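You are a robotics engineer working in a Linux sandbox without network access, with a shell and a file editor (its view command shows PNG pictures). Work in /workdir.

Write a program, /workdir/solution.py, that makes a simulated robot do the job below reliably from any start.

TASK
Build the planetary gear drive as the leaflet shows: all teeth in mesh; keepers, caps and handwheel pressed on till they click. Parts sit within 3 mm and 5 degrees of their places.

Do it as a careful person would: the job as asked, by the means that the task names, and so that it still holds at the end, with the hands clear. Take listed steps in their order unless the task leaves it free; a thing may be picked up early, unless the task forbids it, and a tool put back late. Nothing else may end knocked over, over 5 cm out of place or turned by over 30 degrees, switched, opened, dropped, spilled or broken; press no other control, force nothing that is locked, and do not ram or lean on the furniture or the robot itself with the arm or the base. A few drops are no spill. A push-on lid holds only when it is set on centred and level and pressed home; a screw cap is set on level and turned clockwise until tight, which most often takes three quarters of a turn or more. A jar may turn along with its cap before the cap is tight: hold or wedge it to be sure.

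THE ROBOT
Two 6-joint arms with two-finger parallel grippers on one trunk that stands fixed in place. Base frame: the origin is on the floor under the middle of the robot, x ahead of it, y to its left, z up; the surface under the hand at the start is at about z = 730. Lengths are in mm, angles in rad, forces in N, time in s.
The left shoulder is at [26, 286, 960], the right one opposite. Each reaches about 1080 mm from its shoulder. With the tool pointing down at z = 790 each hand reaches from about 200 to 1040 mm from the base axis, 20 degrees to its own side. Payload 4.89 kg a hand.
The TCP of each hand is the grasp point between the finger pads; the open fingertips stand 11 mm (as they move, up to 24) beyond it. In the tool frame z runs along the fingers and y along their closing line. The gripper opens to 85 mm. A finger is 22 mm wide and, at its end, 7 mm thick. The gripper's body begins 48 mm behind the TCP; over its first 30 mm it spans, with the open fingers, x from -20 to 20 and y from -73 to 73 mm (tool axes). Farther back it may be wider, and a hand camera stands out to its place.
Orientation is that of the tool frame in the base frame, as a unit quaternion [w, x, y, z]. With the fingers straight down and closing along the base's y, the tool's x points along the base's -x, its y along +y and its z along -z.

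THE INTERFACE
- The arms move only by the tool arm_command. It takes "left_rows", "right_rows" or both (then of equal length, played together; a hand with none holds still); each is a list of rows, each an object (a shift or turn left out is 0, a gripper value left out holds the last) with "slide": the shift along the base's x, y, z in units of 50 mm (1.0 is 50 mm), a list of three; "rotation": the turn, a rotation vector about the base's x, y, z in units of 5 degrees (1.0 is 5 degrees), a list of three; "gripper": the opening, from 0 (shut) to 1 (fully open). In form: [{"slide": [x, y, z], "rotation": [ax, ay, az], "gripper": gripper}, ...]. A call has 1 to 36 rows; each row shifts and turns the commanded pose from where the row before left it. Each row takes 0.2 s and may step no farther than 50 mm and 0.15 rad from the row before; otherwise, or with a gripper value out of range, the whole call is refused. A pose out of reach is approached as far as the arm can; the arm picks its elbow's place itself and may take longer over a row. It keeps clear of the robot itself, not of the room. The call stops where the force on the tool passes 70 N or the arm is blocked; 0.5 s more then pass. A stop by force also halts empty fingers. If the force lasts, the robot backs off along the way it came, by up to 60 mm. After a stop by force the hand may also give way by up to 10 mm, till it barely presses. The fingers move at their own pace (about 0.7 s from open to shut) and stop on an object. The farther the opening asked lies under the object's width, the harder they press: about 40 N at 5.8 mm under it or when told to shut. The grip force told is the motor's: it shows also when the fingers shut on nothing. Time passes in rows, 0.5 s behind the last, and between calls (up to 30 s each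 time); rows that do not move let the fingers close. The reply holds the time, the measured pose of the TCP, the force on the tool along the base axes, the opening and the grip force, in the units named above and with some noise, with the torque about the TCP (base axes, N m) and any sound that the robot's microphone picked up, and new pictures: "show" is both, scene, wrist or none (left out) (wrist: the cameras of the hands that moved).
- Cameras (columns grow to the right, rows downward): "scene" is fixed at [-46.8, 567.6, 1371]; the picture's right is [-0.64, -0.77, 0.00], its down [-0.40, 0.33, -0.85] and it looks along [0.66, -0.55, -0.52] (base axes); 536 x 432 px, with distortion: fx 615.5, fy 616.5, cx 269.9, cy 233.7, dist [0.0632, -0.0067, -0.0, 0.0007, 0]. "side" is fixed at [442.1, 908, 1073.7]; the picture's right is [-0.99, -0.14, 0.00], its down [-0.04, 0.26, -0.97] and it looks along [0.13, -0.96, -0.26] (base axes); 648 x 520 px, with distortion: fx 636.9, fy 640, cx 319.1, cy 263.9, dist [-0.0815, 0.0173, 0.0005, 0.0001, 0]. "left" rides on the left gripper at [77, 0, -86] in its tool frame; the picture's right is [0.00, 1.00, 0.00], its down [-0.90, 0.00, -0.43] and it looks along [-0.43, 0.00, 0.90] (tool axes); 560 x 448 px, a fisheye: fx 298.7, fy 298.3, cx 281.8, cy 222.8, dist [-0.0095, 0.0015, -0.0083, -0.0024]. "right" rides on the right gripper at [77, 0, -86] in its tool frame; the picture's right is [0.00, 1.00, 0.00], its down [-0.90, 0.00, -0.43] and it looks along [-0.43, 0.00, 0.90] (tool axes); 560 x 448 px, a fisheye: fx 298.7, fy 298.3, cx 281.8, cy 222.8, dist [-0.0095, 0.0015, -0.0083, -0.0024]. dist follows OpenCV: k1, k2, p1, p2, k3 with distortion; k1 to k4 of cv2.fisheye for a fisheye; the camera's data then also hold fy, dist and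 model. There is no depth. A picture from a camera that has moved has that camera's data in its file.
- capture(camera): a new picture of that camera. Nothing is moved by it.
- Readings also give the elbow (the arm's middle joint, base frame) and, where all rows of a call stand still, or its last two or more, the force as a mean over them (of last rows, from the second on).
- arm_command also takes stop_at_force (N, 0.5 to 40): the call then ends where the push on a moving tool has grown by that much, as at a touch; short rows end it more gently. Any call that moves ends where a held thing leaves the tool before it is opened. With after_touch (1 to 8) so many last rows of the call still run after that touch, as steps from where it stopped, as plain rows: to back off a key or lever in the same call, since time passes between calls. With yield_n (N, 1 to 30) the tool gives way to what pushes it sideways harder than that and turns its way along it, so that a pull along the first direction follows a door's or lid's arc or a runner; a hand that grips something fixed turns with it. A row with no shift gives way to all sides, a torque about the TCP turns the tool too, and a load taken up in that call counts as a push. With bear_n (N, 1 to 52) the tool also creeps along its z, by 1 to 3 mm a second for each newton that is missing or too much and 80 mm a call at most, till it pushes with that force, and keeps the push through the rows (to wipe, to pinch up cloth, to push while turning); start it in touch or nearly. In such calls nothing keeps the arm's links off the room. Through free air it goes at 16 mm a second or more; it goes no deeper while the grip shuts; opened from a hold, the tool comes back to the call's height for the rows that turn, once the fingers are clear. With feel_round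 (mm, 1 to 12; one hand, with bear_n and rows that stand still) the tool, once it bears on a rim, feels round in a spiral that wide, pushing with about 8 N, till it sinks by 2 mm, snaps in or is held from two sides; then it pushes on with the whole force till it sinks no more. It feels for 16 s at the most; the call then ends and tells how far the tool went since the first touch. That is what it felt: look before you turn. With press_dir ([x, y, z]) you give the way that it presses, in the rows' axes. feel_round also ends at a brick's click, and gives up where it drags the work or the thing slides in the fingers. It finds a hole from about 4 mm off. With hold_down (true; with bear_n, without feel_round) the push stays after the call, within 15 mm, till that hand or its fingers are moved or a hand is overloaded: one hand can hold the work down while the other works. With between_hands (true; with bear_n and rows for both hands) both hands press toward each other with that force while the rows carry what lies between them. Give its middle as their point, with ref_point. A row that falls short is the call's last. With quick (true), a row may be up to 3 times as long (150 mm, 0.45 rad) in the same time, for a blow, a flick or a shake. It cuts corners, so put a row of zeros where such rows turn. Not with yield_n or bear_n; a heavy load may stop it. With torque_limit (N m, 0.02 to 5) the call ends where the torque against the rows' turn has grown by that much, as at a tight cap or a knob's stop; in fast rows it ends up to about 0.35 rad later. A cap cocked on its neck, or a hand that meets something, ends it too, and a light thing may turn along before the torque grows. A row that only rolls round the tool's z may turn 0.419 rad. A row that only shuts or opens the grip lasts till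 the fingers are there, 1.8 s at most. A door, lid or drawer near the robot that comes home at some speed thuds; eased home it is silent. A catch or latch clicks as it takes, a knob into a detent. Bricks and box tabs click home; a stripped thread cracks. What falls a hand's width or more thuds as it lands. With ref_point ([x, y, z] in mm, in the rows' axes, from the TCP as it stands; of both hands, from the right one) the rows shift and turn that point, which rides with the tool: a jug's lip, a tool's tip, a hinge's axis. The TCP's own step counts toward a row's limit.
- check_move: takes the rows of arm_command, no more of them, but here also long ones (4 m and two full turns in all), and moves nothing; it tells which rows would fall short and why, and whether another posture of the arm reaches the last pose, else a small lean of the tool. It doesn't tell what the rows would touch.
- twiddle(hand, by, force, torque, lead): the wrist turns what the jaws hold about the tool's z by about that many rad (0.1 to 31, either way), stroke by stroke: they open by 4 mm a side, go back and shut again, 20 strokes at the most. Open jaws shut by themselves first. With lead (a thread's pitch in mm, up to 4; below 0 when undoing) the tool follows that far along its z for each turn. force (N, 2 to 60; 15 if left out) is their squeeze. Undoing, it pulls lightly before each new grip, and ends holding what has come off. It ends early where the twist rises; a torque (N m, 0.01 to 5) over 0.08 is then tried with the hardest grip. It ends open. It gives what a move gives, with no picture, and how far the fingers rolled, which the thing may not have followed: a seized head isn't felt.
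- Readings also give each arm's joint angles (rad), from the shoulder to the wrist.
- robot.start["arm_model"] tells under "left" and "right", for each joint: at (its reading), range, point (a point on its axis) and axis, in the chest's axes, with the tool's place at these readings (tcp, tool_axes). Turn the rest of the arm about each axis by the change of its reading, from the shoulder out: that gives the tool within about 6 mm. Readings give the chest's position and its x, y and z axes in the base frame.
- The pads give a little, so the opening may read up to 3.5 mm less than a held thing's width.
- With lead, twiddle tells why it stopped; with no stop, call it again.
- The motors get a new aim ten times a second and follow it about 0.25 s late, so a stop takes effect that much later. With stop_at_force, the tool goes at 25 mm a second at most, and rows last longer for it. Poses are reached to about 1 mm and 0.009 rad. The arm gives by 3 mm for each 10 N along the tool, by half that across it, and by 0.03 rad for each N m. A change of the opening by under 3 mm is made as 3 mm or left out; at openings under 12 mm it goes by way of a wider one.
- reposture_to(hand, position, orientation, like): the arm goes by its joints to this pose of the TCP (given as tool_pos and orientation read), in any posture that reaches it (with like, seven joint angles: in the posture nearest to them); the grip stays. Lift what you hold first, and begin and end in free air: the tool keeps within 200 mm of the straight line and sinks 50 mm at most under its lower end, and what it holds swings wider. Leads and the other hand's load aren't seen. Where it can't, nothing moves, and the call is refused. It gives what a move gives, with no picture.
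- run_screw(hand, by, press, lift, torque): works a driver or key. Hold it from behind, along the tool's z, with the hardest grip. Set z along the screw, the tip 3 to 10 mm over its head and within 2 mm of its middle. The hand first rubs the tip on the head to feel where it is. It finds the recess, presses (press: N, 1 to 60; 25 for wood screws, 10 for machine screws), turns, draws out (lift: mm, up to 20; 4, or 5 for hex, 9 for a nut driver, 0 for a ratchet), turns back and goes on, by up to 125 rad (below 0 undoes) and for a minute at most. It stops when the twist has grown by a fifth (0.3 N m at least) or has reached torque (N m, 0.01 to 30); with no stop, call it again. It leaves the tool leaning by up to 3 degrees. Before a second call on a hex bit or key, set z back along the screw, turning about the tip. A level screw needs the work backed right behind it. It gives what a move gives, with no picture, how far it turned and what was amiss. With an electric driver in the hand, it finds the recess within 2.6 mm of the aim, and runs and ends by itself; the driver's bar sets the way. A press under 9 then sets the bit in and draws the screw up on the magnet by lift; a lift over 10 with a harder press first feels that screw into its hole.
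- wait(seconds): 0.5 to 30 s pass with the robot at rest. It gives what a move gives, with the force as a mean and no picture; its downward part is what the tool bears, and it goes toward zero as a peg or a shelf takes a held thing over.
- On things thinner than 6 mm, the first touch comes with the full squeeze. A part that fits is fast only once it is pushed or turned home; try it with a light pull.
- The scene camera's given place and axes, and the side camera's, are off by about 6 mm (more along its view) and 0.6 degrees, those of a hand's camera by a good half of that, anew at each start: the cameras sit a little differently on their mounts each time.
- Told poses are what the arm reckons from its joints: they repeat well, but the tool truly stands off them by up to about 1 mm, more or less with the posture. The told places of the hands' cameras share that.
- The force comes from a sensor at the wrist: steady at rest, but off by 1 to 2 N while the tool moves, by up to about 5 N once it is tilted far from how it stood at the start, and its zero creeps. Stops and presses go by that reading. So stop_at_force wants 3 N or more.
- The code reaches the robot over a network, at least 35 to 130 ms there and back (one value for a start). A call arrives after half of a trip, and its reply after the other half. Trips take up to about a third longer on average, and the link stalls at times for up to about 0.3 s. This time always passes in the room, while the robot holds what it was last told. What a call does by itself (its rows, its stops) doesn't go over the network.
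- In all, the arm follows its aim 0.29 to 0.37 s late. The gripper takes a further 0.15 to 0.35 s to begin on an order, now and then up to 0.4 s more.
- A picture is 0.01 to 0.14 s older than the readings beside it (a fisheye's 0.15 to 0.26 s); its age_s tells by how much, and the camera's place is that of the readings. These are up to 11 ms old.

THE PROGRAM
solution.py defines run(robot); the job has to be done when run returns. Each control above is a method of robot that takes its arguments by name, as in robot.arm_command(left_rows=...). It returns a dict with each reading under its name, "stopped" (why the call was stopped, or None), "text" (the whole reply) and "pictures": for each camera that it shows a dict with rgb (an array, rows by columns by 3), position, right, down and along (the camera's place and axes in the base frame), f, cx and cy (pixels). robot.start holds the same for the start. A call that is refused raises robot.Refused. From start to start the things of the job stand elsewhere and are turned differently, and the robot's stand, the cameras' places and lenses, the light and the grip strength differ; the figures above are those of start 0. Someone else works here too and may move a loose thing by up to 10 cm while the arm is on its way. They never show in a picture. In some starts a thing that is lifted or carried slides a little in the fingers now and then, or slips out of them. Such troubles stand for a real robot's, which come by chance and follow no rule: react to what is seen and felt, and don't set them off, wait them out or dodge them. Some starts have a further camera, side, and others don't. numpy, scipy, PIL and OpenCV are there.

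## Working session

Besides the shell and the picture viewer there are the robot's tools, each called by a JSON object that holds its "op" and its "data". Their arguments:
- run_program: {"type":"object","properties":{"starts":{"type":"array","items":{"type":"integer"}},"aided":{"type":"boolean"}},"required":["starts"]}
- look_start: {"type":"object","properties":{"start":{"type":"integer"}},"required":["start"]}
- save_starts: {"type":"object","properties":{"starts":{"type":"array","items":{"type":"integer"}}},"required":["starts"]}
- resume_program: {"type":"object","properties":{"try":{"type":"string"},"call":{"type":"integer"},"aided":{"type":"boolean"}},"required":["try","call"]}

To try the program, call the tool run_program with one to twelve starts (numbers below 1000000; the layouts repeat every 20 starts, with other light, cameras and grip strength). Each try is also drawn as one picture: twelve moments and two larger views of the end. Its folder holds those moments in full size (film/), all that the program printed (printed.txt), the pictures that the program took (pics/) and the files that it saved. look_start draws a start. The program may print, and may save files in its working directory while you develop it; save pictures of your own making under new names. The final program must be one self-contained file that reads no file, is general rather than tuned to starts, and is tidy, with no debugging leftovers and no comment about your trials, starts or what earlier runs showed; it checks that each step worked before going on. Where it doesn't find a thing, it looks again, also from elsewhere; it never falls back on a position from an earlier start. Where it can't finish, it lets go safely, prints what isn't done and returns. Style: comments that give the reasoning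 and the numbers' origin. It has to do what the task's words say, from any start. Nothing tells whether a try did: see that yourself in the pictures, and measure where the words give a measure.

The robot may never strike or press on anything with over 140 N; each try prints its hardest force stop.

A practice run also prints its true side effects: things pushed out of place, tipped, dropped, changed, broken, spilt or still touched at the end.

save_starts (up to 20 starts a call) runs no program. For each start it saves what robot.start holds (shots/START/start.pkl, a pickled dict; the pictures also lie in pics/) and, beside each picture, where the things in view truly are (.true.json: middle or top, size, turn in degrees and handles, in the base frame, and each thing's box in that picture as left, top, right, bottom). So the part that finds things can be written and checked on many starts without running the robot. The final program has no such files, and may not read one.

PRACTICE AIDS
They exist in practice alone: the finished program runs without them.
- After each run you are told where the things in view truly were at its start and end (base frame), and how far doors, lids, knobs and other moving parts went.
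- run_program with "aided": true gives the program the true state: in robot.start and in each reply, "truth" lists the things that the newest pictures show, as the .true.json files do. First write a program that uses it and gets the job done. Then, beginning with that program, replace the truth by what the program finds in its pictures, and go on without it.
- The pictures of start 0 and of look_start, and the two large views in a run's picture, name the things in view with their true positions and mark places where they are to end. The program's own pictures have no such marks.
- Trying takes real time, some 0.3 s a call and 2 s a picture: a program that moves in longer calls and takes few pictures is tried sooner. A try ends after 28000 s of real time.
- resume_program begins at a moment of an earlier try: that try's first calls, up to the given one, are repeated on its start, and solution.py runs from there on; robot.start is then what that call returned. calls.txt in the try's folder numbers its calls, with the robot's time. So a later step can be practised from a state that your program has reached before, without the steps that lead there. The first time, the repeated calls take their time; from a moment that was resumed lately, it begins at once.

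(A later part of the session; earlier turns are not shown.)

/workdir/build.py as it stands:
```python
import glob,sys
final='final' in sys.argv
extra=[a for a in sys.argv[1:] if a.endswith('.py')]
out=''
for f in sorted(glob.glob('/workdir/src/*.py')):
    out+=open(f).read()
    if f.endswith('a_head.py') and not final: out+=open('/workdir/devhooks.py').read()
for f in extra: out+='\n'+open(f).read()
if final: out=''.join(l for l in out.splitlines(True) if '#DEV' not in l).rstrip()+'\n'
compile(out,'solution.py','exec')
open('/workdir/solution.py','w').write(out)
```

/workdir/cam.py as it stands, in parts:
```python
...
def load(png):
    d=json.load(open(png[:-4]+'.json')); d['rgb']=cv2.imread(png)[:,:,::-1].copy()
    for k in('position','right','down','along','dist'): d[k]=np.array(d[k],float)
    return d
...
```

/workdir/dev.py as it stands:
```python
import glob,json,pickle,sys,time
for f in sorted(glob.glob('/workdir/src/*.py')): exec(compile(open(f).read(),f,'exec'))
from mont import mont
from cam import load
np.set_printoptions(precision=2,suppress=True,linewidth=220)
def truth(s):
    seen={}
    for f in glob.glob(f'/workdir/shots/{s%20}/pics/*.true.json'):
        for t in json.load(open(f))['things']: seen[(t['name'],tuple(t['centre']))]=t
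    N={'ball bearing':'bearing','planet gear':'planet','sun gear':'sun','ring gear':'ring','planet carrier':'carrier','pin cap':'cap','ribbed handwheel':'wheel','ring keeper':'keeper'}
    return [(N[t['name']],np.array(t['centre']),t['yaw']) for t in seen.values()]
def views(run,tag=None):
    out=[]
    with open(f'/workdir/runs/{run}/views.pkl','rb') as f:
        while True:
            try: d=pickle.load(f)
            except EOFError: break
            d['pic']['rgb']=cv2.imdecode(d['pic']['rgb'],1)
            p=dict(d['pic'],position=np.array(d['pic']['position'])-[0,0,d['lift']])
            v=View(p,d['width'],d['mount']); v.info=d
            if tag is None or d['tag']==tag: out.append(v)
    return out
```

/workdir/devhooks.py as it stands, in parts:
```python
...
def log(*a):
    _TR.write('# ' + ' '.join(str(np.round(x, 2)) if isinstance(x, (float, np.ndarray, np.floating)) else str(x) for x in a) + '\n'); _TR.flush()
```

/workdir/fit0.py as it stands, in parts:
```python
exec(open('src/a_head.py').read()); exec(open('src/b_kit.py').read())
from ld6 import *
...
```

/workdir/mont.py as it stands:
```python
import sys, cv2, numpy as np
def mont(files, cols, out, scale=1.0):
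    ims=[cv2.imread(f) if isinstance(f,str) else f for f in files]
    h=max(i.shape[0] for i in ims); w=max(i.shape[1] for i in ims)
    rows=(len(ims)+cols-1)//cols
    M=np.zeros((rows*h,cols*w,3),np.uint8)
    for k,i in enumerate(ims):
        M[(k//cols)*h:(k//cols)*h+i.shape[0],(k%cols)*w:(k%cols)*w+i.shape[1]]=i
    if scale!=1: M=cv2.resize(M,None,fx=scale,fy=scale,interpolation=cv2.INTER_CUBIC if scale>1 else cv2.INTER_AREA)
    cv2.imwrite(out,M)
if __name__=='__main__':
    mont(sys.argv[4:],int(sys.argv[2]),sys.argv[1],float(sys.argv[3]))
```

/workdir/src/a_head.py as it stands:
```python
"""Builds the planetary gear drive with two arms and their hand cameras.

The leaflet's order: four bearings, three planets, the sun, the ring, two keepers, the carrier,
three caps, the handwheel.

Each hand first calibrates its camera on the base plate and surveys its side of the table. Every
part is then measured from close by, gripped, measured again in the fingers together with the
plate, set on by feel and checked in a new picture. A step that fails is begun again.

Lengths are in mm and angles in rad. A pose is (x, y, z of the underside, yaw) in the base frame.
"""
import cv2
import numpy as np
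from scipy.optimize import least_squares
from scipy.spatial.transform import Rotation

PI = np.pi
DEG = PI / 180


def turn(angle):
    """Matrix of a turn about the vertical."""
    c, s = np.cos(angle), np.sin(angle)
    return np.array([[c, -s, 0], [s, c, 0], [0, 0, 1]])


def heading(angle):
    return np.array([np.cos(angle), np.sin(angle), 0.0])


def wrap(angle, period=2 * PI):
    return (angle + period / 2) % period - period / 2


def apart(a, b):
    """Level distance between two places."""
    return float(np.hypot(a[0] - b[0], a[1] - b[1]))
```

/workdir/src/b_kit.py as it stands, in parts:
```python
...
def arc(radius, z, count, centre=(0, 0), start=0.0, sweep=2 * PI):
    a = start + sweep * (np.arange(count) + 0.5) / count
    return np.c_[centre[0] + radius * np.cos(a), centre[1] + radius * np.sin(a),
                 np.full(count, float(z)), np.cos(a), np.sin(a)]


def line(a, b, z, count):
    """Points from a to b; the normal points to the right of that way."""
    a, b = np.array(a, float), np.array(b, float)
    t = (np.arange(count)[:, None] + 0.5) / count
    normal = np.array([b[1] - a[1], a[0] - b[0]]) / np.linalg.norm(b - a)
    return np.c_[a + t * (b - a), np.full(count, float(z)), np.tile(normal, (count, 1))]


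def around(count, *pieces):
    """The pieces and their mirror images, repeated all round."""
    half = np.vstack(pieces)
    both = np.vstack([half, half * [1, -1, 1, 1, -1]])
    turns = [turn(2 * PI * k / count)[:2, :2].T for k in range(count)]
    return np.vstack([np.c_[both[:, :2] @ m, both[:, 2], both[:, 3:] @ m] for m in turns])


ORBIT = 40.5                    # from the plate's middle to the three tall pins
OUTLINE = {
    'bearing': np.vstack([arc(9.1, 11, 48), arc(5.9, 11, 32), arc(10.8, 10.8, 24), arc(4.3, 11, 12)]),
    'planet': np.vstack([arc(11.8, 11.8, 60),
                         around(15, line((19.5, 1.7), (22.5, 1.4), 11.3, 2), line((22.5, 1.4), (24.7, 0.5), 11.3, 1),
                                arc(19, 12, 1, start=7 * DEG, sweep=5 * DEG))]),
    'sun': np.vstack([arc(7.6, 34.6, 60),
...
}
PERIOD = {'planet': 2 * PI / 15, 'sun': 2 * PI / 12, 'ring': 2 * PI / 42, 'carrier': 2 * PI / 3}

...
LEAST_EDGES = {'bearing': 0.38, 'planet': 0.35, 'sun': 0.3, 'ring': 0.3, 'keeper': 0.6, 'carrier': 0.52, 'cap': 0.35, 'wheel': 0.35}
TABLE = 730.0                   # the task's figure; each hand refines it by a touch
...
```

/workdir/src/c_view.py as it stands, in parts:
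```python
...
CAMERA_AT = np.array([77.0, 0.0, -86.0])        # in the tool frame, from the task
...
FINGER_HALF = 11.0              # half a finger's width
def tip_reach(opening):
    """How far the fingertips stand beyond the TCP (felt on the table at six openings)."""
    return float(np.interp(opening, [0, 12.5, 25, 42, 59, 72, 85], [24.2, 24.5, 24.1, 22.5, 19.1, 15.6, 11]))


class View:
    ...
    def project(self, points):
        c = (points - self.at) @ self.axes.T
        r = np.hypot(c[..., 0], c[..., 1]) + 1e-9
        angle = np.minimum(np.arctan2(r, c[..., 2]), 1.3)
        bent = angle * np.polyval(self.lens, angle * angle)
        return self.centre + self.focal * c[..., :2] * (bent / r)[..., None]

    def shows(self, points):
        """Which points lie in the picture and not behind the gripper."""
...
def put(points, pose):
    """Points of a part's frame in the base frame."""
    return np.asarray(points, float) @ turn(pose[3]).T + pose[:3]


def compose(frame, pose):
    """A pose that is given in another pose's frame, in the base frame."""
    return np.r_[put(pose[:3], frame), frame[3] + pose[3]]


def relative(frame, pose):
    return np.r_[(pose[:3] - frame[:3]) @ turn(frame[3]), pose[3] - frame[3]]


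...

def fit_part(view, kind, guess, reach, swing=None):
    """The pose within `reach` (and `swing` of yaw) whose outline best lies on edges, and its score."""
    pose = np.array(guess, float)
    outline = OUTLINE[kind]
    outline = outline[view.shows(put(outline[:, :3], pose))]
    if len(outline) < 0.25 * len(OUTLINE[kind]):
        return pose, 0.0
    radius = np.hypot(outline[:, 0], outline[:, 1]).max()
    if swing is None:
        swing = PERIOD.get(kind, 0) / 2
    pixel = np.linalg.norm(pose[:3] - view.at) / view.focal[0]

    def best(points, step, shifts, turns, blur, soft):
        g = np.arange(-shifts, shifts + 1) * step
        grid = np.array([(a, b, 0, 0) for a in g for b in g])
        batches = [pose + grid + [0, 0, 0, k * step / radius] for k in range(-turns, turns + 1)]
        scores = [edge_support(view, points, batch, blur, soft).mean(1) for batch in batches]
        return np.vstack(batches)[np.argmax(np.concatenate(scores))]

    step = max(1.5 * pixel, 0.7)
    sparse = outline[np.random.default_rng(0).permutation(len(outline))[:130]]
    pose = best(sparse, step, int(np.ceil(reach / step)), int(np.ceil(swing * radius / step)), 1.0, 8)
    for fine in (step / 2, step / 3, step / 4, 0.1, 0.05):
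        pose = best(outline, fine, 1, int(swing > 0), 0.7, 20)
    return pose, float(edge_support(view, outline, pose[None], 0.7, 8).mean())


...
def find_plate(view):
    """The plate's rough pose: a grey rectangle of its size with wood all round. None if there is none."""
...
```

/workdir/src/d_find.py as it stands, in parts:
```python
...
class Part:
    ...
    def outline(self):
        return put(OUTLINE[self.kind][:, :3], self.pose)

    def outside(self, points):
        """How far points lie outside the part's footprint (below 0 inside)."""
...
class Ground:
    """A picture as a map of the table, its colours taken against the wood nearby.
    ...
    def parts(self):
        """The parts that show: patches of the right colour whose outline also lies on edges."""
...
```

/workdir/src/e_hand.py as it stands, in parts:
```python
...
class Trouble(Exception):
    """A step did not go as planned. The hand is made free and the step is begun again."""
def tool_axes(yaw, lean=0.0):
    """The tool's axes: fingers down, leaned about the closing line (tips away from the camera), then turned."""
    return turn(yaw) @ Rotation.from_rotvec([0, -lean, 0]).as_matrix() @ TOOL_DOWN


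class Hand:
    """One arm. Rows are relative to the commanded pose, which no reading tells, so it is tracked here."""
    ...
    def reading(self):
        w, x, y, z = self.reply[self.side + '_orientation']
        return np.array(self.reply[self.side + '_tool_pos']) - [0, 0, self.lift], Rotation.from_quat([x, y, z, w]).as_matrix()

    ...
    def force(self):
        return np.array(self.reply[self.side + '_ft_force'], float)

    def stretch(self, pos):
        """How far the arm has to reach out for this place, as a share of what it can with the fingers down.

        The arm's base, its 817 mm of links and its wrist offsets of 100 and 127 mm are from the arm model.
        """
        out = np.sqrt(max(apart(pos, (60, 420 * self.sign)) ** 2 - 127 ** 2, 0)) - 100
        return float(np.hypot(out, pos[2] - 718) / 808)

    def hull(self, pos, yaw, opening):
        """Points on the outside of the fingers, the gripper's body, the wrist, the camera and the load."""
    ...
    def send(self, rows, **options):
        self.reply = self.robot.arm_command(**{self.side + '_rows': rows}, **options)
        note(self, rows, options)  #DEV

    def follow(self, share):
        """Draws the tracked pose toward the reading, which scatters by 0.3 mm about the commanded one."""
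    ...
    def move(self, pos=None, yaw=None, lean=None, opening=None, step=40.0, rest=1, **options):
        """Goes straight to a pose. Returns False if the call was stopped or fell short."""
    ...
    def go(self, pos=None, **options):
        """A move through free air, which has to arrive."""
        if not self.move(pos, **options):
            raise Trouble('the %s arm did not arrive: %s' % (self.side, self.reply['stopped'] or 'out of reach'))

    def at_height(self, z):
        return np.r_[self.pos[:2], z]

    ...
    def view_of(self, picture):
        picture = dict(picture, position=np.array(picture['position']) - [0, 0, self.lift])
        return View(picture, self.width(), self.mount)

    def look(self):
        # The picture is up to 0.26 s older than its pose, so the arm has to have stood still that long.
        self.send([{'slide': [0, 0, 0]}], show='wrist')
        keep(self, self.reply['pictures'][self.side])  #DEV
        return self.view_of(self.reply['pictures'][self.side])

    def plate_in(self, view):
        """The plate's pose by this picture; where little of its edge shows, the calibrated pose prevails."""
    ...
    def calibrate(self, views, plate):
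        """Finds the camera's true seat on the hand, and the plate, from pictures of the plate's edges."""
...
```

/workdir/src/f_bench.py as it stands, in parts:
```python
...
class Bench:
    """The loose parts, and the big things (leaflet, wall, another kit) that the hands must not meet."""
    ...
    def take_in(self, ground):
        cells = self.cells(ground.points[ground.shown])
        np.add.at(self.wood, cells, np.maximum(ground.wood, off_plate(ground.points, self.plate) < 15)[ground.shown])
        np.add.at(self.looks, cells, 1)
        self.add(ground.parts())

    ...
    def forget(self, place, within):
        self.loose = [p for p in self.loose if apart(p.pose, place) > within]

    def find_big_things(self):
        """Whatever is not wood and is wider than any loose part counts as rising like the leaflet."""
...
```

```bash
cd /workdir && python3 - <<'E'
p='src/e_hand.py'; s=open(p).read()
s=s.replace('''    def at_height(''','''    def sink(self, z, force, step=1.5):
        """Goes straight down to z or to a touch, 1.5 mm a row: the stop comes 0.3 s late. Returns whether it touched."""
        start = self.pos, self.axes, self.yaw, self.lean
        if self.move(self.at_height(z), step=step, stop_at_force=force):
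            return False
        if 'as much as was asked' not in self.reply['text']:
            raise Trouble('the %s hand was stopped: %s' % (self.side, self.reply['stopped']))
        # After a touch the commanded pose stays on the line of the rows.
        self.pos = np.r_[start[0][:2], self.pos[2]]
        self.axes, self.yaw, self.lean = start[1:]
        return True

    def at_height(''')
open(p,'w').write(s)
E
cat > src/g_job.py <<'E'
# ---------------------------------------------------------------------------------------------
# The job
# ---------------------------------------------------------------------------------------------

PINS = [ORBIT * heading(a * DEG)[:2] for a in (0, 120, -120)]
KEEPER_PINS = [(0, 83), (0, -83)]
# The leaflet's steps: kind and pose in the plate's frame. With 12, 15 and 42 teeth all are in mesh when
# the sun has a tooth, and the ring a gap, toward each planet, and each planet has a tooth pointing outward.
STEPS = ([('bearing', (*pin, 0, 0)) for pin in [(0, 0)] + PINS] + [('planet', (*pin, 0, 0)) for pin in PINS]
         + [('sun', (0, 0, 0, 0)), ('ring', (0, 0, 0, PERIOD['ring'] / 2))] + [('keeper', (*pin, 0, 0)) for pin in KEEPER_PINS]
         + [('carrier', (0, 0, 12, 0))] + [('cap', (*pin, 23, 0)) for pin in PINS] + [('wheel', (0, 0, 24, 0))])
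SNAPS = ('keeper', 'cap', 'wheel')
# Width between the pads, the fingertips' height over the part's underside, the TCP's distance from its middle.
# The sun is taken by its shaft, the ring by its wall, a keeper by its head (above the ring), and the
# carrier from the end of one arm to the notch between the other two, which centres it.
GRIP = {'bearing': (22, 2.5, 0), 'planet': (49.5, 2.5, 0.3), 'sun': (15.5, 18, 0), 'ring': (15.2, 2.5, 67.4),
        'keeper': (26, 14, 0), 'carrier': (64.7, 2.5, 17.3), 'cap': (16, 2.5, 0), 'wheel': (43, 3, 0)}
CLEAR = TABLE + 52              # above all loose parts (35) and the caps on the drive (44)
PLAY = 6.0                      # between each pad and the part as the open fingers come down


def grips(part, sides=(1, -1)):
    """The ways to hold a part: which finger is the outer one, and the hand's pose."""
    width, tips, offset = GRIP[part.kind]
    for side in sides:
        for way in part.pose[3] + np.arange(0, 2 * PI - 0.01, PERIOD.get(part.kind, 10 * DEG)):
            yaw = wrap(way - side * PI / 2)
            if abs(yaw) < 92 * DEG:
                yield side, np.r_[part.pose[:3] + offset * heading(way) + [0, 0, tips + tip_reach(width)], yaw]


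def finger_room(pose, width, play, clutter):
    """The least distance from the opened fingers, which thicken toward the hand, to points above their tips."""
    x, y, z = ((clutter - pose[:3]) @ turn(pose[3])).T
    up = z + tip_reach(width)
    beyond = np.maximum(width / 2 - np.abs(y), np.abs(y) - (width / 2 + play + 7 + 0.4 * np.maximum(up, 0)))
    beside = np.abs(x) - FINGER_HALF
    distance = np.hypot(np.maximum(beyond, 0), np.maximum(beside, 0)) + np.minimum(np.maximum(beyond, beside), 0)
    return float(np.min(distance, where=up > -1, initial=50))


class Job:
    def __init__(self, robot):
        self.robot = robot
        self.hands = [Hand(robot, 'left'), Hand(robot, 'right')]
        self.bench = None
        self.built = []             # the parts on the plate, in its frame

    # -- moving about

    def fits(self, hand, pos, yaw, opening):
        return hand.stretch(pos) < 1 and self.bench.headroom(hand.hull(pos, yaw, opening)) > 12

    def take_turn(self, hand):
        """Only one hand is over the table at a time; the other waits high up before its shoulder."""
        for other in self.hands:
            if other is not hand and not other.parked:
                self.park(other)
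        hand.parked = False

    def park(self, hand):
        self.travel(hand, np.array([400, 420 * hand.sign, 1000.0]), 0.0)
        hand.parked = True

    def travel(self, hand, pos, yaw, opening=None):
        """Goes to a pose above the parts. If the leaflet is in the way, it draws back from it first."""
        wide = max(hand.width(), opening or 0)
        way = [hand.hull(hand.pos + k * (pos - hand.pos), hand.yaw + k * (yaw - hand.yaw), wide) for k in np.linspace(0, 1, 15)]
        room = [self.bench.headroom(points) for points in way]
        if min(room) < min(12, room[0] - 1, room[-1] - 1):
            back = self.bench.plate[0] + 60
            hand.go([min(back, hand.pos[0]), *hand.pos[1:]], rest=0)
            hand.go([min(back, pos[0]), *pos[1:]], yaw=yaw, opening=opening, rest=0)
        hand.go(pos, yaw=yaw, opening=opening)

    def look_down(self, hand, place, height):
        """A picture from above a place, or from as little nearer to the arm as reach and leaflet allow."""
        self.take_turn(hand)
        over = np.r_[place[:2], TABLE + height] - tool_axes(0) @ CAMERA_AT
        home = np.array([250, 420 * hand.sign, over[2]]) - over
        for shift in np.arange(0, 400, 10):
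            for way in (np.array([-1.0, 0, 0]), home / np.linalg.norm(home)):
                if self.fits(hand, over + shift * way, 0.0, 85):
                    self.travel(hand, over + shift * way, 0.0, 85)
                    return hand.look()
        raise Trouble('no place to look from')

    # -- getting ready

    def prepare(self, hand):
        """Touches the plate for the hand's true height, then calibrates its camera on the plate's edges."""
        self.take_turn(hand)
        plate = self.bench.plate
        bare = put([-55, -55, tip_reach(30)], plate)        # no pin or bracket here, either way round
        hand.go(bare + [0, 0, 120], yaw=0.0, opening=30, rest=0)
        hand.go(bare + [0, 0, 12])
        if not hand.sink(bare[2] - 10, 4, step=2):
            raise Trouble('the plate was not felt')
        change = hand.reading()[0][2] - tip_reach(hand.width()) - plate[2]
        hand.lift += change
        hand.pos[2] -= change
        hand.go(hand.pos + [0, 0, 70], rest=0)
        TAG[0] = 'cal'  #DEV
        views = []
        # Several turns and heights tell the camera's shift from its tilt.
        for x, y, z, yaw in ((-60, 0, 160, 0), (-60, -70, 180, 0), (0, -65, 180, 90), (-60, 70, 180, 0),
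                             (0, 65, 180, -90), (-60, 0, 250, 0), (40, 0, 250, 0)):
            pos = plate[:3] + [x, y, z] - tool_axes(yaw * DEG) @ CAMERA_AT
            while hand.stretch(pos) > 0.99:
                pos += [-5, 5 * hand.sign, 0]
            hand.go(pos, yaw=yaw * DEG, opening=85)
            views.append(hand.look())
        hand.calibrate(views, plate)
        self.bench.plate = hand.plate

    def survey(self, hand):
        """Six pictures from 300 mm cover the hand's half of the table."""
        TAG[0] = 'survey'  #DEV
        for x, y in ((60, 110), (-110, 110), (-270, 110), (-270, 330), (-110, 330), (60, 330)):
            view = self.look_down(hand, np.array([self.bench.plate[0] + x, y * hand.sign - 40]), 300)
            self.bench.take_in(Ground(view, hand.plate))

    # -- taking a part

    def hand_for(self, part, place):
        return min(self.hands, key=lambda hand: hand.stretch(part.pose) + hand.stretch(compose(self.bench.plate, place.pose)))

    def locate(self, place):
        """Finds a loose part for this place and measures it from above. Returns hand, part and picture."""
        TAG[0] = 'over'  #DEV
        for _ in range(8):
            known = [p for p in self.bench.loose if p.kind == place.kind]
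            if not known:
                break
            guess = max(known, key=lambda p: p.quality)
            hand = self.hand_for(guess, place)
            ground = Ground(self.look_down(hand, guess.pose, 280 if place.kind == 'ring' else 225), hand.plate)
            self.bench.forget(guess.pose, 15)
            for part in self.bench.add(ground.parts()):
                if part.kind == place.kind and apart(part.pose, guess.pose) < 15:
                    return hand, part, ground
            log('not at', guess.pose)  #DEV
        raise Trouble('no %s was found' % place.kind)

    def drive(self, plate):
        """Points on all that stands on the plate."""
        pins = [arc(4, 32, 12, pin)[:, :3] for pin in PINS] + [arc(4, 10.5, 12, pin)[:, :3] for pin in [(0, 0)] + KEEPER_PINS]
        return put(np.vstack(pins + [part.outline() for part in self.built]), plate)

    def best_grip(self, hand, part, clutter, play, sides=(1, -1)):
        """The grip with room for the fingers and the hand, and otherwise with the wrist turned least."""
        width = GRIP[part.kind][0]

        def merit(grip):
            pose = grip[1]
            headroom = self.bench.headroom(hand.hull(pose[:3], pose[3], width + 2 * play))
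            return (min(finger_room(pose, width, play, clutter), 5) + min(headroom - 15, 0) / 2
                    - abs(pose[3]) - 500 * max(hand.stretch(pose[:3]) - 0.98, 0))

        grip = max(grips(part, sides), key=merit)
        log('grip', part.kind, grip[0], grip[1], 'merit', merit(grip))  #DEV
        return grip

    def pick(self, hand, part, ground):
        """Takes a part off the table and notes how it sits in the fingers. Returns the grip's side."""
        width, tips, _ = GRIP[part.kind]
        points = ground.points[ground.shown & (ground.wood < 0.5)]
        clutter = points[part.outside(points) > 6] + [0, 0, 6]
        side, pose = self.best_grip(hand, part, clutter, PLAY)
        opening = width + 2 * PLAY
        self.travel(hand, np.r_[pose[:2], CLEAR + tip_reach(opening)], pose[3], opening)
        TAG[0] = 'hover'  #DEV
        near, score = fit_part(hand.look(), part.kind, part.pose, 4, 4 * DEG if part.kind in PERIOD else 0)
        log('hover', part.kind, part.pose, 'near-over', near - part.pose, score)  #DEV
        if score < 0.8 * LEAST_EDGES[part.kind] or apart(near, part.pose) > 2.5:
            raise Trouble('the %s is no longer where it was seen' % part.kind)
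        pose[:2] += (near - part.pose)[:2] / 2
        hand.go(np.r_[pose[:2], hand.pos[2]], rest=0)
        if hand.sink(pose[2], 6, step=4):
            raise Trouble('a finger met something beside the %s' % part.kind)
        got = hand.grip(width - 9)          # the full squeeze comes at 5.8 mm under the width
        TAG[0] = 'gripped'  #DEV
        view = hand.look()
        held, score = fit_part(view, part.kind, near, 4, 8 * DEG if part.kind in PERIOD else 0)
        log('gripped', got, 'held', relative(view.hand, held), 'moved', held - near, score)  #DEV
        if not width - 4.5 < got < width + 1.5:
            raise Trouble('the fingers closed to %.0f mm on the %s' % (got, part.kind))
        hand.load = Part(part.kind, relative(view.hand, held))
        self.bench.forget(part.pose, 10)
        hand.go(hand.at_height(CLEAR - hand.load.pose[2]), step=25, rest=0)
        return side

    # -- setting it on

    def hand_pose(self, hand, goal, yaw):
        """The hand's pose, nearest to this yaw, that puts the held part at the goal."""
        held = hand.load
        if held.kind in PERIOD:
            yaw += wrap(goal[3] - held.pose[3] - yaw, PERIOD[held.kind])
        return np.r_[goal[:3] - turn(yaw) @ held.pose[:3], yaw]

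    def set_on(self, hand, place, side):
        kind = place.kind
        goal = compose(hand.plate, place.pose)
        yaw = self.best_grip(hand, Part(kind, goal), self.drive(hand.plate), 3, (side,))[1][3]
        pose = self.hand_pose(hand, goal, yaw)
        self.travel(hand, np.r_[pose[:2], hand.pos[2]], pose[3])
        TAG[0] = 'held'  #DEV
        view = hand.look()
        expected = compose(view.hand, hand.load.pose)
        seen, score = fit_part(view, kind, expected, 4, 4 * DEG if kind in PERIOD else 0)
        plate = hand.plate_in(view)
        log('held', relative(view.hand, seen) - hand.load.pose, score, 'plate', plate - hand.plate, 'hand-cmd', view.hand[:3] - hand.pos)  #DEV
        hand.load.pose = relative(view.hand, seen)
        goal = compose(plate, place.pose)
        pose = self.hand_pose(hand, goal, yaw)
        hand.go(np.r_[pose[:2], pose[2] + MOUTH[kind] + 3 if kind != 'bearing' or place.pose[:2].any() else pose[2] + 14], yaw=pose[3], step=10)
        log('aim', pose, 'reading-aim', hand.reading()[0] - pose[:3])  #DEV
        touched = hand.sink(pose[2] - 3, 8)
        log('seat', kind, touched, 'gap', hand.reading()[0] - pose[:3], hand.force())  #DEV
        if kind in SNAPS:
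            hand.send([{'slide': [0, 0, 0]}] * 15, bear_n=30)
            hand.follow(1)
            log('pressed', kind, 'gap', hand.reading()[0] - pose[:3], hand.force())  #DEV
        TAG[0] = 'seated'  #DEV
        hand.look()  #DEV
        hand.grip(GRIP[kind][0] + 6)
        hand.load = None
        hand.go(hand.at_height(CLEAR + 8 + tip_reach(hand.width())), step=25)
        TAG[0] = 'after'  #DEV
        view = hand.look()
        goal = compose(hand.plate_in(view), place.pose)
        seen, score = fit_part(view, kind, goal, 4)
        log('after', kind, relative(goal, seen), score)  #DEV
        self.built.append(place)

    def build(self):
        left = self.hands[0]
        self.bench = Bench(find_plate(left.view_of(self.robot.start['pictures']['left'])))
        self.hands[1].parked = True
        for hand in self.hands:
            self.prepare(hand)
            self.survey(hand)
        self.bench.find_big_things()
        log('loose', [(p.kind, p.pose[:2].round().tolist()) for p in self.bench.loose])  #DEV
        for kind, pose in STEPS:
            place = Part(kind, pose)
            hand, part, ground = self.locate(place)
            side = self.pick(hand, part, ground)
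            self.set_on(hand, place, side)
        for hand in self.hands:
            self.park(hand)


MOUTH = {'bearing': 32, 'planet': 14, 'sun': 14, 'ring': 14, 'keeper': 13, 'carrier': 24, 'cap': 11, 'wheel': 13}


def run(robot):
    try:
        Job(robot).build()
    except Trouble as trouble:
        print('Not done:', trouble)
E
python3 build.py && python3 -c "import solution" && rm -f trace.txt
```

```text
(no output)
```

{"op": "run_program", "data": {"starts": [0]}}

```text
start 0: the program ran to its end; ended at 449 s after 235 calls; force stops 0; side effects: none; picture: runs/008_start0/film.png
truly, at the start (base frame, mm): ball bearing middle [614.0, 181.0, 735.0], turned 120.0 degrees; ball bearing middle [763.0, -57.0, 735.0], turned -80.0 degrees; ball bearing middle [479.0, 103.0, 735.0], turned -42.0 degrees; ball bearing middle [447.0, -228.0, 735.0], turned -120.0 degrees; planet gear middle [588.0, -167.0, 736.0], turned 30.0 degrees; planet gear middle [793.0, 72.0, 736.0], turned 77.0 degrees; planet gear middle [716.0, 351.0, 736.0], turned 88.0 degrees; sun gear middle [503.0, 266.0, 747.0], turned 26.0 degrees; ring gear middle [743.0, 213.0, 736.0], turned -100.0 degrees; planet carrier middle [719.0, -325.0, 735.0], turned -111.0 degrees; pin cap middle [515.0, 40.0, 736.0], turned -169.0 degrees; pin cap middle [473.0, 12.0, 736.0], turned -160.0 degrees; pin cap middle [766.0, -233.0, 736.0], turned 82.0 degrees; ribbed handwheel middle [752.0, -168.0, 738.0], turned -95.0 degrees; ring keeper middle [620.0, -332.0, 740.0], turned -124.0 degrees; ring keeper middle [815.0, -217.0, 740.0], turned 174.0 degrees
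truly, at the end (base frame, mm): ball bearing middle [665.0, 10.0, 743.0], turned 120.0 degrees; ball bearing middle [604.0, -25.0, 743.0], turned -70.0 degrees; ball bearing middle [624.0, 10.0, 743.0], turned -40.0 degrees; ball bearing middle [604.0, 45.0, 743.0], turned -130.0 degrees; planet gear middle [665.0, 10.0, 744.0], turned 21.0 degrees; planet gear middle [604.0, -25.0, 744.0], turned 96.0 degrees; planet gear middle [605.0, 45.0, 744.0], turned 72.0 degrees; sun gear middle [624.0, 10.0, 755.0], turned 29.0 degrees; ring gear middle [624.0, 9.0, 744.0], turned -129.0 degrees; planet carrier middle [719.0, -325.0, 735.0], turned -111.0 degrees; pin cap middle [515.0, 40.0, 736.0], turned -169.0 degrees; pin cap middle [473.0, 12.0, 736.0], turned -160.0 degrees; pin cap middle [766.0, -233.0, 736.0], turned 82.0 degrees; ribbed handwheel middle [752.0, -168.0, 738.0], turned -95.0 degrees; ring keeper middle [636.0, 95.0, 749.0], turned -94.0 degrees; ring keeper middle [815.0, -217.0, 740.0], turned 174.0 degrees
plate score 0.98374176
cal left [  0.04  -0.18  -2.19   0.07  -0.2    0.59 625.29   9.97   0.15  -0.15] 1419 0.11 0.20823529411757136
cal right [  2.09   2.07   1.77  -0.13  -0.31  -0.09 624.91   9.79   0.05   0.02] 1397 0.14 -0.5388235294117294
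Not done: the right arm did not arrive: out of reach
```

```bash
cd /workdir; grep -E "^#|stopped|heard|sound|reach" runs/008_start0/trace.txt | cut -c1-170 | sed 's/stopped in row/STOP/'; tail -22 runs/008_start0/trace.txt | cut -c1-500
```

```text
3 t7 l n13 {'stop_at_force': 4} pos[567.2 -45.8 761.8] yaw0 F[-0.3, 0.2, 1.1] M[-0.01, -0.06, 0.02] w30.4 g1 STOP 10 (left hand): the force on the tool changed 
34 t68 r n13 {'stop_at_force': 4} pos[570.5 -45.5 761.1] yaw0 F[0.0, -0.2, 0.5] M[0.04, -0.02, 0.0] w29.9 g0 STOP 10 (right hand): the force on the tool changed
# loose [('carrier', [709.0, -321.0]), ('keeper', [620.0, -332.0]), ('keeper', [814.0, -217.0]), ('bearing', [480.0, 103.0]), ('bearing', [615.0, 181.0]), ('bearing', [44
# grip bearing 1 [479.63 103.34 756.7    0.  ] merit 5.0
# hover bearing [479.63 103.34 730.     0.  ] near-over [-0.63  0.13  0.    0.  ] 0.6
# gripped 22.0 held [ -1.02   0.14 -27.47   0.  ] moved [0.16 0.65 0.   0.  ] 0.57
# grip bearing 1 [625.29   9.97 764.7    0.  ] merit 5.0
# held [ 0.22 -0.05  0.    0.  ] 0.56 plate [-0.31  0.03 -0.11  0.  ] hand-cmd [-0.32 -0.06  0.51]
# aim [625.78   9.9  765.36   0.  ] reading-aim [ 0.12 -0.4  14.73]
75 t149 l n13 {'stop_at_force': 8} pos[625.9    9.8  773.99] yaw0 F[-1.1, 0.4, 0.6] M[0.01, -0.08, -0.01] w22.0 g33 STOP 8 (left hand): the force on the tool ch
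# seat bearing True gap [ 0.12 -0.1   8.63] [-1.1  0.4  0.6]
# after bearing [-0.33  0.13  0.    0.  ] 0.64
# grip bearing 1 [614.28 181.18 756.7    0.  ] merit 5.0
# hover bearing [614.28 181.18 730.     0.  ] near-over [-0.74  0.36  0.    0.  ] 0.64
# gripped 22.0 held [ -1.09   0.05 -26.76   0.  ] moved [0.07 0.16 0.   0.  ] 0.59
# grip bearing 1 [665.79  10.03 764.7    0.  ] merit 5.0
# held [ 0.24 -0.05  0.    0.  ] 0.61 plate [-0.04  0.02 -0.27  0.  ] hand-cmd [ 0.07  0.05 -0.04]
# aim [666.6   10.05 764.49   0.  ] reading-aim [-0.2  -0.15 34.6 ]
92 t181 l n27 {'stop_at_force': 8} pos[666.4    9.6  764.39] yaw0 F[-0.7, -0.5, 1.3] M[0.07, -0.13, 0.0] w22.0 g39 STOP 27 (left hand): the force on the tool ch
# seat bearing True gap [-0.2  -0.45 -0.1 ] [-0.7 -0.5  1.3]
# after bearing [-0.51 -0.2   0.    0.  ] 0.49
# grip bearing 1 [ 446.57 -228.17  756.7     0.  ] merit 5.0
# hover bearing [ 446.57 -228.17  730.      0.  ] near-over [-0.22  0.37  0.    0.  ] 0.56
# gripped 22.0 held [ -0.62   0.09 -26.38   0.  ] moved [ 0.57 -0.11  0.    0.  ] 0.45
# grip bearing 1 [604.64  44.86 764.7   -0.17] merit 4.83
# held [-0.04 -0.06  0.    0.  ] 0.55 plate [-0.11  0.01  0.28  0.  ] hand-cmd [ 0.17 -0.07 -0.63]
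# aim [605.17  44.73 764.66  -0.17] reading-aim [-0.17  0.17 35.08]
110 t218 r n27 {'stop_at_force': 8} pos[605.4   44.9  764.74] yaw-10 F[0.0, 0.5, 1.6] M[-0.05, 0.0, 0.0] w22.0 g40 STOP 27 (right hand): the force on the tool c
# seat bearing True gap [0.23 0.17 0.08] [0.  0.5 1.6]
# after bearing [0.17 0.05 0.   0.  ] 0.53
# grip bearing 1 [762.46 -56.76 756.7    0.  ] merit 5.0
# hover bearing [762.46 -56.76 730.     0.  ] near-over [0.34 0.25 0.   0.  ] 0.66
# gripped 22.0 held [ -0.79   0.05 -26.57   0.  ] moved [0.05 0.47 0.   0.  ] 0.58
# grip bearing 1 [604.68 -25.29 764.7    0.18] merit 4.82
# held [-0.06 -0.04  0.    0.  ] 0.53 plate [-0.11  0.05  0.22 -0.  ] hand-cmd [ 0.39  0.15 -0.62]
# aim [605.39 -25.1  764.79   0.18] reading-aim [-0.19 -0.2  35.34]
127 t250 r n27 {'stop_at_force': 8} pos[605.4  -25.3  765.44] yaw10 F[-0.9, -0.2, 1.6] M[0.02, -0.12, 0.02] w22.0 g32 STOP 27 (right hand): the force on the too
# seat bearing True gap [ 0.01 -0.2   0.64] [-0.9 -0.2  1.6]
# after bearing [ 0.25 -0.17  0.    0.  ] 0.51
# grip planet -1 [ 588.29 -167.95  753.5     0.  ] merit 5.0
# hover planet [ 588.29 -167.65  730.      0.11] near-over [0.12 0.33 0.   0.01] 0.58
# gripped 49.6 held [  0.03   0.35 -22.69   0.1 ] moved [ 0.48 -0.22  0.   -0.01] 0.49
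# grip planet -1 [665.38   9.52 761.5   -0.1 ] merit 4.9
# held [-0.05  0.04  0.    0.01] 0.52 plate [-0.03  0.02  0.09  0.  ] hand-cmd [ 0.08 -0.09 -1.05]
# aim [665.37   9.45 760.79  -0.1 ] reading-aim [-0.27 -0.15 16.85]
# seat planet False gap [0.03 0.05 0.85] [-2.1 -0.3  6.9]
# after planet [-0.21 -0.17  0.   -0.  ] 0.62
# grip planet 1 [716.32 351.15 753.5   -0.04] merit 4.96
# hover planet [716.31 350.85 730.    -0.14] near-over [-0.07  0.2   0.    0.01] 0.59
# gripped 49.6 held [  0.5   -0.31 -24.13  -0.11] moved [ 0.53 -0.05  0.   -0.01] 0.49
# grip planet 1 [605.08  45.3  761.5   -0.31] merit 4.69
# held [-0.06  0.35  0.    0.  ] 0.38 plate [ 0.01 -0.2  -0.01  0.  ] hand-cmd [ 0.01 -0.11  0.39]
# aim [604.56  44.91 762.12  -0.32] reading-aim [-0.56  0.19 16.87]
# seat planet False gap [ 0.24 -0.21 -0.43] [-1.5  0.5  5. ]
# after planet [-0.   -0.35  0.    0.  ] 0.54
# grip planet -1 [792.97  71.56 753.5   -0.01] merit 4.99
# hover planet [792.97  71.86 730.     0.09] near-over [-0.25  0.17  0.    0.01] 0.56
# gripped 49.6 held [  0.91   0.09 -23.83   0.11] moved [ 0.3  -0.4   0.   -0.01] 0.43
# grip planet -1 [605.19 -25.42 761.5    0.32] merit 4.68
# held [0.01 0.35 0.   0.  ] 0.37 plate [-0.    0.11 -0.02 -0.  ] hand-cmd [0.18 0.31 0.27]
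# aim [604.31 -25.69 761.81   0.31] reading-aim [-0.21 -0.01 16.78]
# seat planet False gap [ 0.39 -0.21 -0.12] [-1.4  0.   4.4]
# after planet [ 0.45  0.1   0.   -0.01] 0.52
# grip sun 1 [503.34 266.91 772.4   -0.11] merit 4.89
# hover sun [503.34 266.91 730.    -0.11] near-over [-1.04 -0.86  0.    0.03] 0.44
# gripped 15.7 held [ -0.52  -0.08 -42.36   0.02] moved [ 0.1   0.05  0.   -0.01] 0.44
# grip sun 1 [625.29   9.97 780.4    0.  ] merit 5.0
# held [1.51 0.46 0.   0.06] 0.28 plate [-0.2  -0.01 -0.16 -0.  ] hand-cmd [0.43 0.56 0.37]
# aim [624.07   9.66 780.2   -0.08] reading-aim [ 0.33  0.64 16.49]
# seat sun False gap [ 0.43  0.44 -0.01] [-1.9  0.1  5. ]
# after sun [-0.63  0.18  0.   -0.03] 0.42
# grip ring 1 [739.68 280.65 756.91   0.06] merit 4.94
# hover ring [743.78 213.37 730.    -0.01] near-over [-0.19  0.1   0.    0.  ] 0.65
# gripped 15.1 held [  0.3  -67.51 -26.15  -0.07] moved [0.44 0.24 0.   0.  ] 0.6
# grip ring 1 [654.44  70.74 764.91  -0.45] merit 4.55
# held [-0.03  0.27  0.    0.  ] 0.57 plate [ 0.04  0.04 -0.06  0.  ] hand-cmd [-0.04 -0.01  0.25]
# aim [654.58  70.55 764.1   -0.45] reading-aim [ 0.12  0.05 16.69]
# seat ring False gap [ 0.52  0.05 -0.11] [0.1 0.2 3.1]
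# after ring [ 0.14 -0.06  0.   -0.01] 0.65
# grip keeper 1 [ 619.95 -332.32  768.01    0.  ] merit 5.0
# hover keeper [ 619.95 -332.32  730.      0.  ] near-over [0.05 0.19 0.   0.  ] 0.74
# gripped 25.5 held [ -1.03   0.16 -36.59   0.  ] moved [-0.28 -0.36  0.    0.  ] 0.63
# grip keeper 1 [624.87  92.79 776.01   0.  ] merit 5.0
# held [-4.29  0.    0.    0.  ] 0.35 plate [0.12 0.01 0.03 0.  ] hand-cmd [ 0.07 -0.73 -1.13]
# aim [630.25  92.65 774.62   0.  ] reading-aim [-0.25 -0.35 15.72]
231 t441 r n14 {'stop_at_force': 8} pos[630.1   92.1  785.24] yaw0 F[0.1, -0.2, 1.7] M[0.07, 0.01, 0.01] w25.5 g39 STOP 8 (right hand): the force on the tool ch
# seat keeper True gap [-0.15 -0.55 10.62] [ 0.1 -0.2  1.7]
# pressed keeper gap [6.35 0.85 0.52] [ 8.7  1.4 28.3]
223 t425 r n1  pos[ 620.2  -332.6   805.24] yaw0 F[0.0, 0.5, 0.3] M[-0.06, 0.02, 0.01] w38.0 g0 
224 t428 r n11 {'stop_at_force': 6} pos[ 620.3  -332.7   767.24] yaw0 F[0.1, 0.8, 0.1] M[-0.13, 0.02, 0.01] w38.0 g0 
225 t430 r n1  pos[ 620.3  -332.6   767.24] yaw0 F[0.2, 0.5, 0.2] M[-0.08, 0.03, 0.01] w25.5 g39 
226 t431 r n1  pos[ 620.3  -332.7   767.24] yaw0 F[0.2, 0.8, 0.3] M[-0.13, 0.03, 0.01] w25.5 g40 
   view 82
# gripped 25.5 held [ -1.03   0.16 -36.59   0.  ] moved [-0.28 -0.36  0.    0.  ] 0.63
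227 t432 r n3  pos[ 620.2  -332.6   818.54] yaw0 F[-0.3, 0.6, 0.0] M[-0.09, -0.03, -0.02] w25.5 g39 
# grip keeper 1 [624.87  92.79 776.01   0.  ] merit 5.0
228 t436 r n12  pos[625.6   92.1  818.14] yaw0 F[-1.1, 0.0, -0.4] M[-0.01, -0.15, -0.01] w25.5 g39 
229 t437 r n1  pos[625.7   91.8  818.24] yaw0 F[-1.1, -0.1, -0.3] M[0.01, -0.17, -0.01] w25.5 g39 
   view 83
# held [-4.29  0.    0.    0.  ] 0.35 plate [0.12 0.01 0.03 0.  ] hand-cmd [ 0.07 -0.73 -1.13]
230 t438 r n4  pos[630.    92.3  790.34] yaw0 F[-0.5, 0.5, 0.1] M[-0.09, -0.04, 0.01] w25.5 g39 
# aim [630.25  92.65 774.62   0.  ] reading-aim [-0.25 -0.35 15.72]
231 t441 r n14 {'stop_at_force': 8} pos[630.1   92.1  785.24] yaw0 F[0.1, -0.2, 1.7] M[0.07, 0.01, 0.01] w25.5 g39 stopped in row 8 (right hand): the force on the tool changed by as much as was asked; the commanded pose now lies on the row's line, as far along as the tool got
# seat keeper True gap [-0.15 -0.55 10.62] [ 0.1 -0.2  1.7]
232 t444 r n15 {'bear_n': 30} pos[636.6   93.5  775.14] yaw0 F[8.7, 1.4, 28.3] M[-0.16, -0.26, 0.07] w25.5 g40 
# pressed keeper gap [6.35 0.85 0.52] [ 8.7  1.4 28.3]
233 t445 r n1  pos[637.    93.5  773.94] yaw0 F[9.3, 1.4, 26.5] M[-0.14, -0.2, 0.07] w25.5 g39 
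   view 84
234 t448 r n1  pos[636.8   93.5  774.04] yaw0 F[-1.2, 0.5, 1.3] M[-0.08, -0.16, 0.01] w32.5 g0 
235 t449 r n3  pos[630.3   92.1  797.54] yaw0 F[-0.8, 0.6, -0.4] M[-0.09, -0.1, -0.01] w32.5 g0 
```

View /workdir/runs/008_start0/film.png

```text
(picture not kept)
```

```bash
cd /workdir && cat >> dev.py <<'E'
def crop(v,centre,half=45,k=4,parts=(),gamma=0.7):
    uv=v.project(np.array(centre[:3],float)); M=np.array([[k,0,(half-uv[0])*k],[0,k,(half-uv[1])*k]])
    im=cv2.warpAffine(v.rgb,M,(2*half*k,2*half*k),flags=cv2.INTER_CUBIC); im=(255*(im/255.)**gamma).astype(np.uint8)[:,:,::-1].copy()
    for p,col in zip(parts,((0,255,0),(0,0,255),(255,0,0))):
        o=p.outline()
        for q,s in zip(v.project(o),v.shows(o)):
            if s: cv2.circle(im,tuple(np.round(M@np.r_[q,1]).astype(int).tolist()),1,col,-1)
    cv2.putText(im,'%d %s'%(v.info['n'],v.info['tag']),(2,14),0,0.5,(255,255,0),1)
    return im
def tips(v,up=8): return v.tcp-[0,0,tip_reach(v.opening)-up]
E
python3 -c "
from dev import *
V=views('008_start0')
S=[v for v in V if v.info['tag'] in('gripped','held','seated')]
sel=S[0:3]+S[6:9]+S[15:18]+S[21:24]+S[27:30]
mont([crop(v,tips(v),65,3) for v in sel[:15]],6,'v/a.png',0.75)
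"
```

```text
(no output)
```

View /workdir/v/a.png

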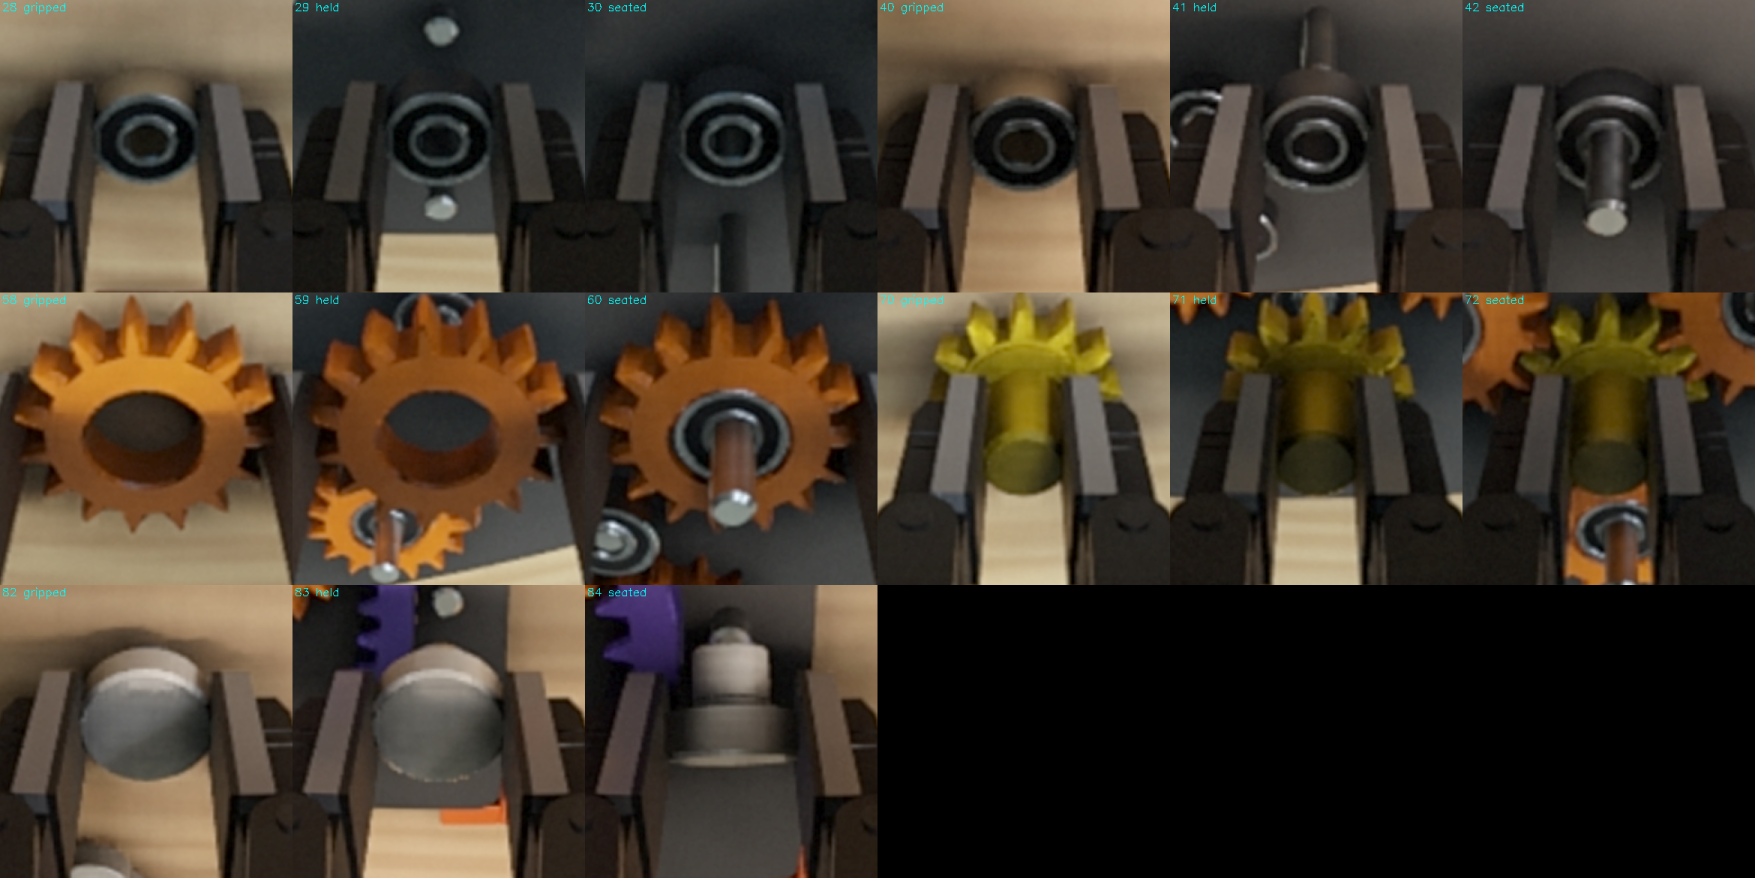

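```bash
cd /workdir && python3 - <<'E'
p='src/b_kit.py'; s=open(p).read()
s=s.replace("PERIOD = {","""# Lower edges, which show only on the camera's side. With them a slanted view can't mistake one rim for another.
FOOT = {
    'bearing': arc(10.9, 0.3, 40),
    'planet': around(15, line((22.5, 1.4), (19.5, 1.7), 0.7, 2), line((24.7, 0.5), (22.5, 1.4), 0.7, 2)),
    'sun': np.vstack([arc(7.8, 13, 40), around(12, line((18, 1.4), (15, 1.6), 0.7, 2), line((20.3, 0.5), (18, 1.4), 0.7, 2))]),
    'ring': arc(75, 0.2, 168),
    'keeper': arc(13, 13.5, 64),
    'carrier': around(3, line((34, 7.5), (13.5, 7.5), 0.3, 10)),
    'cap': arc(8, 0.2, 48),
    'wheel': arc(21.3, 0.3, 96),
}
PERIOD = {""")
open(p,'w').write(s)
p='src/c_view.py'; s=open(p).read()
s=s.replace('''def fit_part(''','''def visible_edges(view, kind, pose):
    foot = FOOT[kind]
    sight = relative(pose, np.r_[view.at, 0])[:3] - foot[:, :3]
    sight = sight[:, :2] / np.linalg.norm(sight, axis=1, keepdims=True)
    outward = foot[:, :2] / np.linalg.norm(foot[:, :2], axis=1, keepdims=True)
    edges = np.vstack([OUTLINE[kind], foot[((sight * foot[:, 3:]).sum(1) > 0) & ((sight * outward).sum(1) > 0.2)]])
    return edges[view.shows(put(edges[:, :3], pose))]


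def fit_part(''')
s=s.replace("""    outline = OUTLINE[kind]
    outline = outline[view.shows(put(outline[:, :3], pose))]
""","""    outline = visible_edges(view, kind, pose)
""")
open(p,'w').write(s)
p='dev.py'; s=open(p).read()
s=s.replace("""        o=p.outline()
        for q,s in zip(v.project(o),v.shows(o)):
            if s: cv2""","""        o=put(visible_edges(v,p.kind,p.pose)[:,:3],p.pose)
        for q in v.project(o):
            cv2""")
open(p,'w').write(s)
E
cat > t_held.py <<'E'
from dev import *
V=views(sys.argv[1]); kinds=[k for k,_ in STEPS]; ims=[]; i=-1
for v in V:
    if v.info['tag']=='gripped':
        i+=1; kind=kinds[i]; w,tp,off=GRIP[kind]
        best=max((fit_part(v,kind,np.r_[put([0,sg*off,0],v.hand)[:2],TABLE,0],3) for sg in (1,-1)),key=lambda r:r[1])
        rel=relative(v.hand,best[0]); print(kind,'gripped',rel,'%.2f'%best[1],end=' '); im=crop(v,tips(v),60,5,[Part(kind,best[0])])
    elif v.info['tag']=='held':
        e=compose(v.hand,rel); sw=4*DEG if kind in PERIOD else 0
        p,s=fit_part(v,kind,e,5,sw); p0,s0=fit_part(v,kind,e,0,0)
        print('held',relative(v.hand,p)-rel,'%.2f'%s,relative(v.hand,p0)-rel,'%.2f'%s0)
        if str(i) in sys.argv[2:]: ims+=[im,crop(v,tips(v),60,5,[Part(kind,p)])]
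mont(ims[::2]+ims[1::2],len(ims)//2,'v/a.png')
E
python3 t_held.py 008_start0 5 7 9
```

```text
bearing gripped [ -1.05   0.11 -27.47   0.  ] 0.52 held [ 0.24 -0.05  0.    0.  ] 0.51 [ 0.24 -0.05  0.    0.  ] 0.51
bearing gripped [ -1.05   0.05 -26.76   0.  ] 0.57 held [ 0.24 -0.05  0.    0.  ] 0.57 [ 0.24 -0.05  0.    0.  ] 0.57
bearing gripped [ -0.65   0.05 -26.38   0.  ] 0.42 held [0. 0. 0. 0.] 0.51 [0. 0. 0. 0.] 0.51
bearing gripped [ -0.81  -0.   -26.57   0.  ] 0.57 held [-0.05  0.01  0.    0.  ] 0.49 [-0.05  0.01  0.    0.  ] 0.49
planet gripped [ -0.05   0.35 -22.69   0.1 ] 0.47 held [-0.11 -0.06  0.   -0.01] 0.51 [-0.14  0.11  0.    0.  ] 0.51
planet gripped [  0.37  -0.29 -24.13  -0.11] 0.49 held [-0.06  0.35  0.    0.01] 0.39 [0.03 0.24 0.   0.  ] 0.38
planet gripped [  0.81   0.08 -23.83   0.11] 0.41 held [0.02 0.24 0.   0.  ] 0.36 [0.01 0.19 0.   0.  ] 0.36
sun gripped [ -0.42  -0.1  -42.36   0.04] 0.41 held [ 0.1  -0.05  0.    0.01] 0.28 [ 0.   -0.15  0.    0.  ] 0.27
ring gripped [  0.28 -67.51 -26.15  -0.07] 0.60 held [0.04 0.25 0.   0.  ] 0.57 [ 0.02  0.19  0.   -0.  ] 0.57
keeper gripped [ -1.03   0.1  -36.59   0.  ] 0.67 held [-0.11 -0.13  0.    0.  ] 0.48 [-0.11 -0.13  0.    0.  ] 0.48
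```

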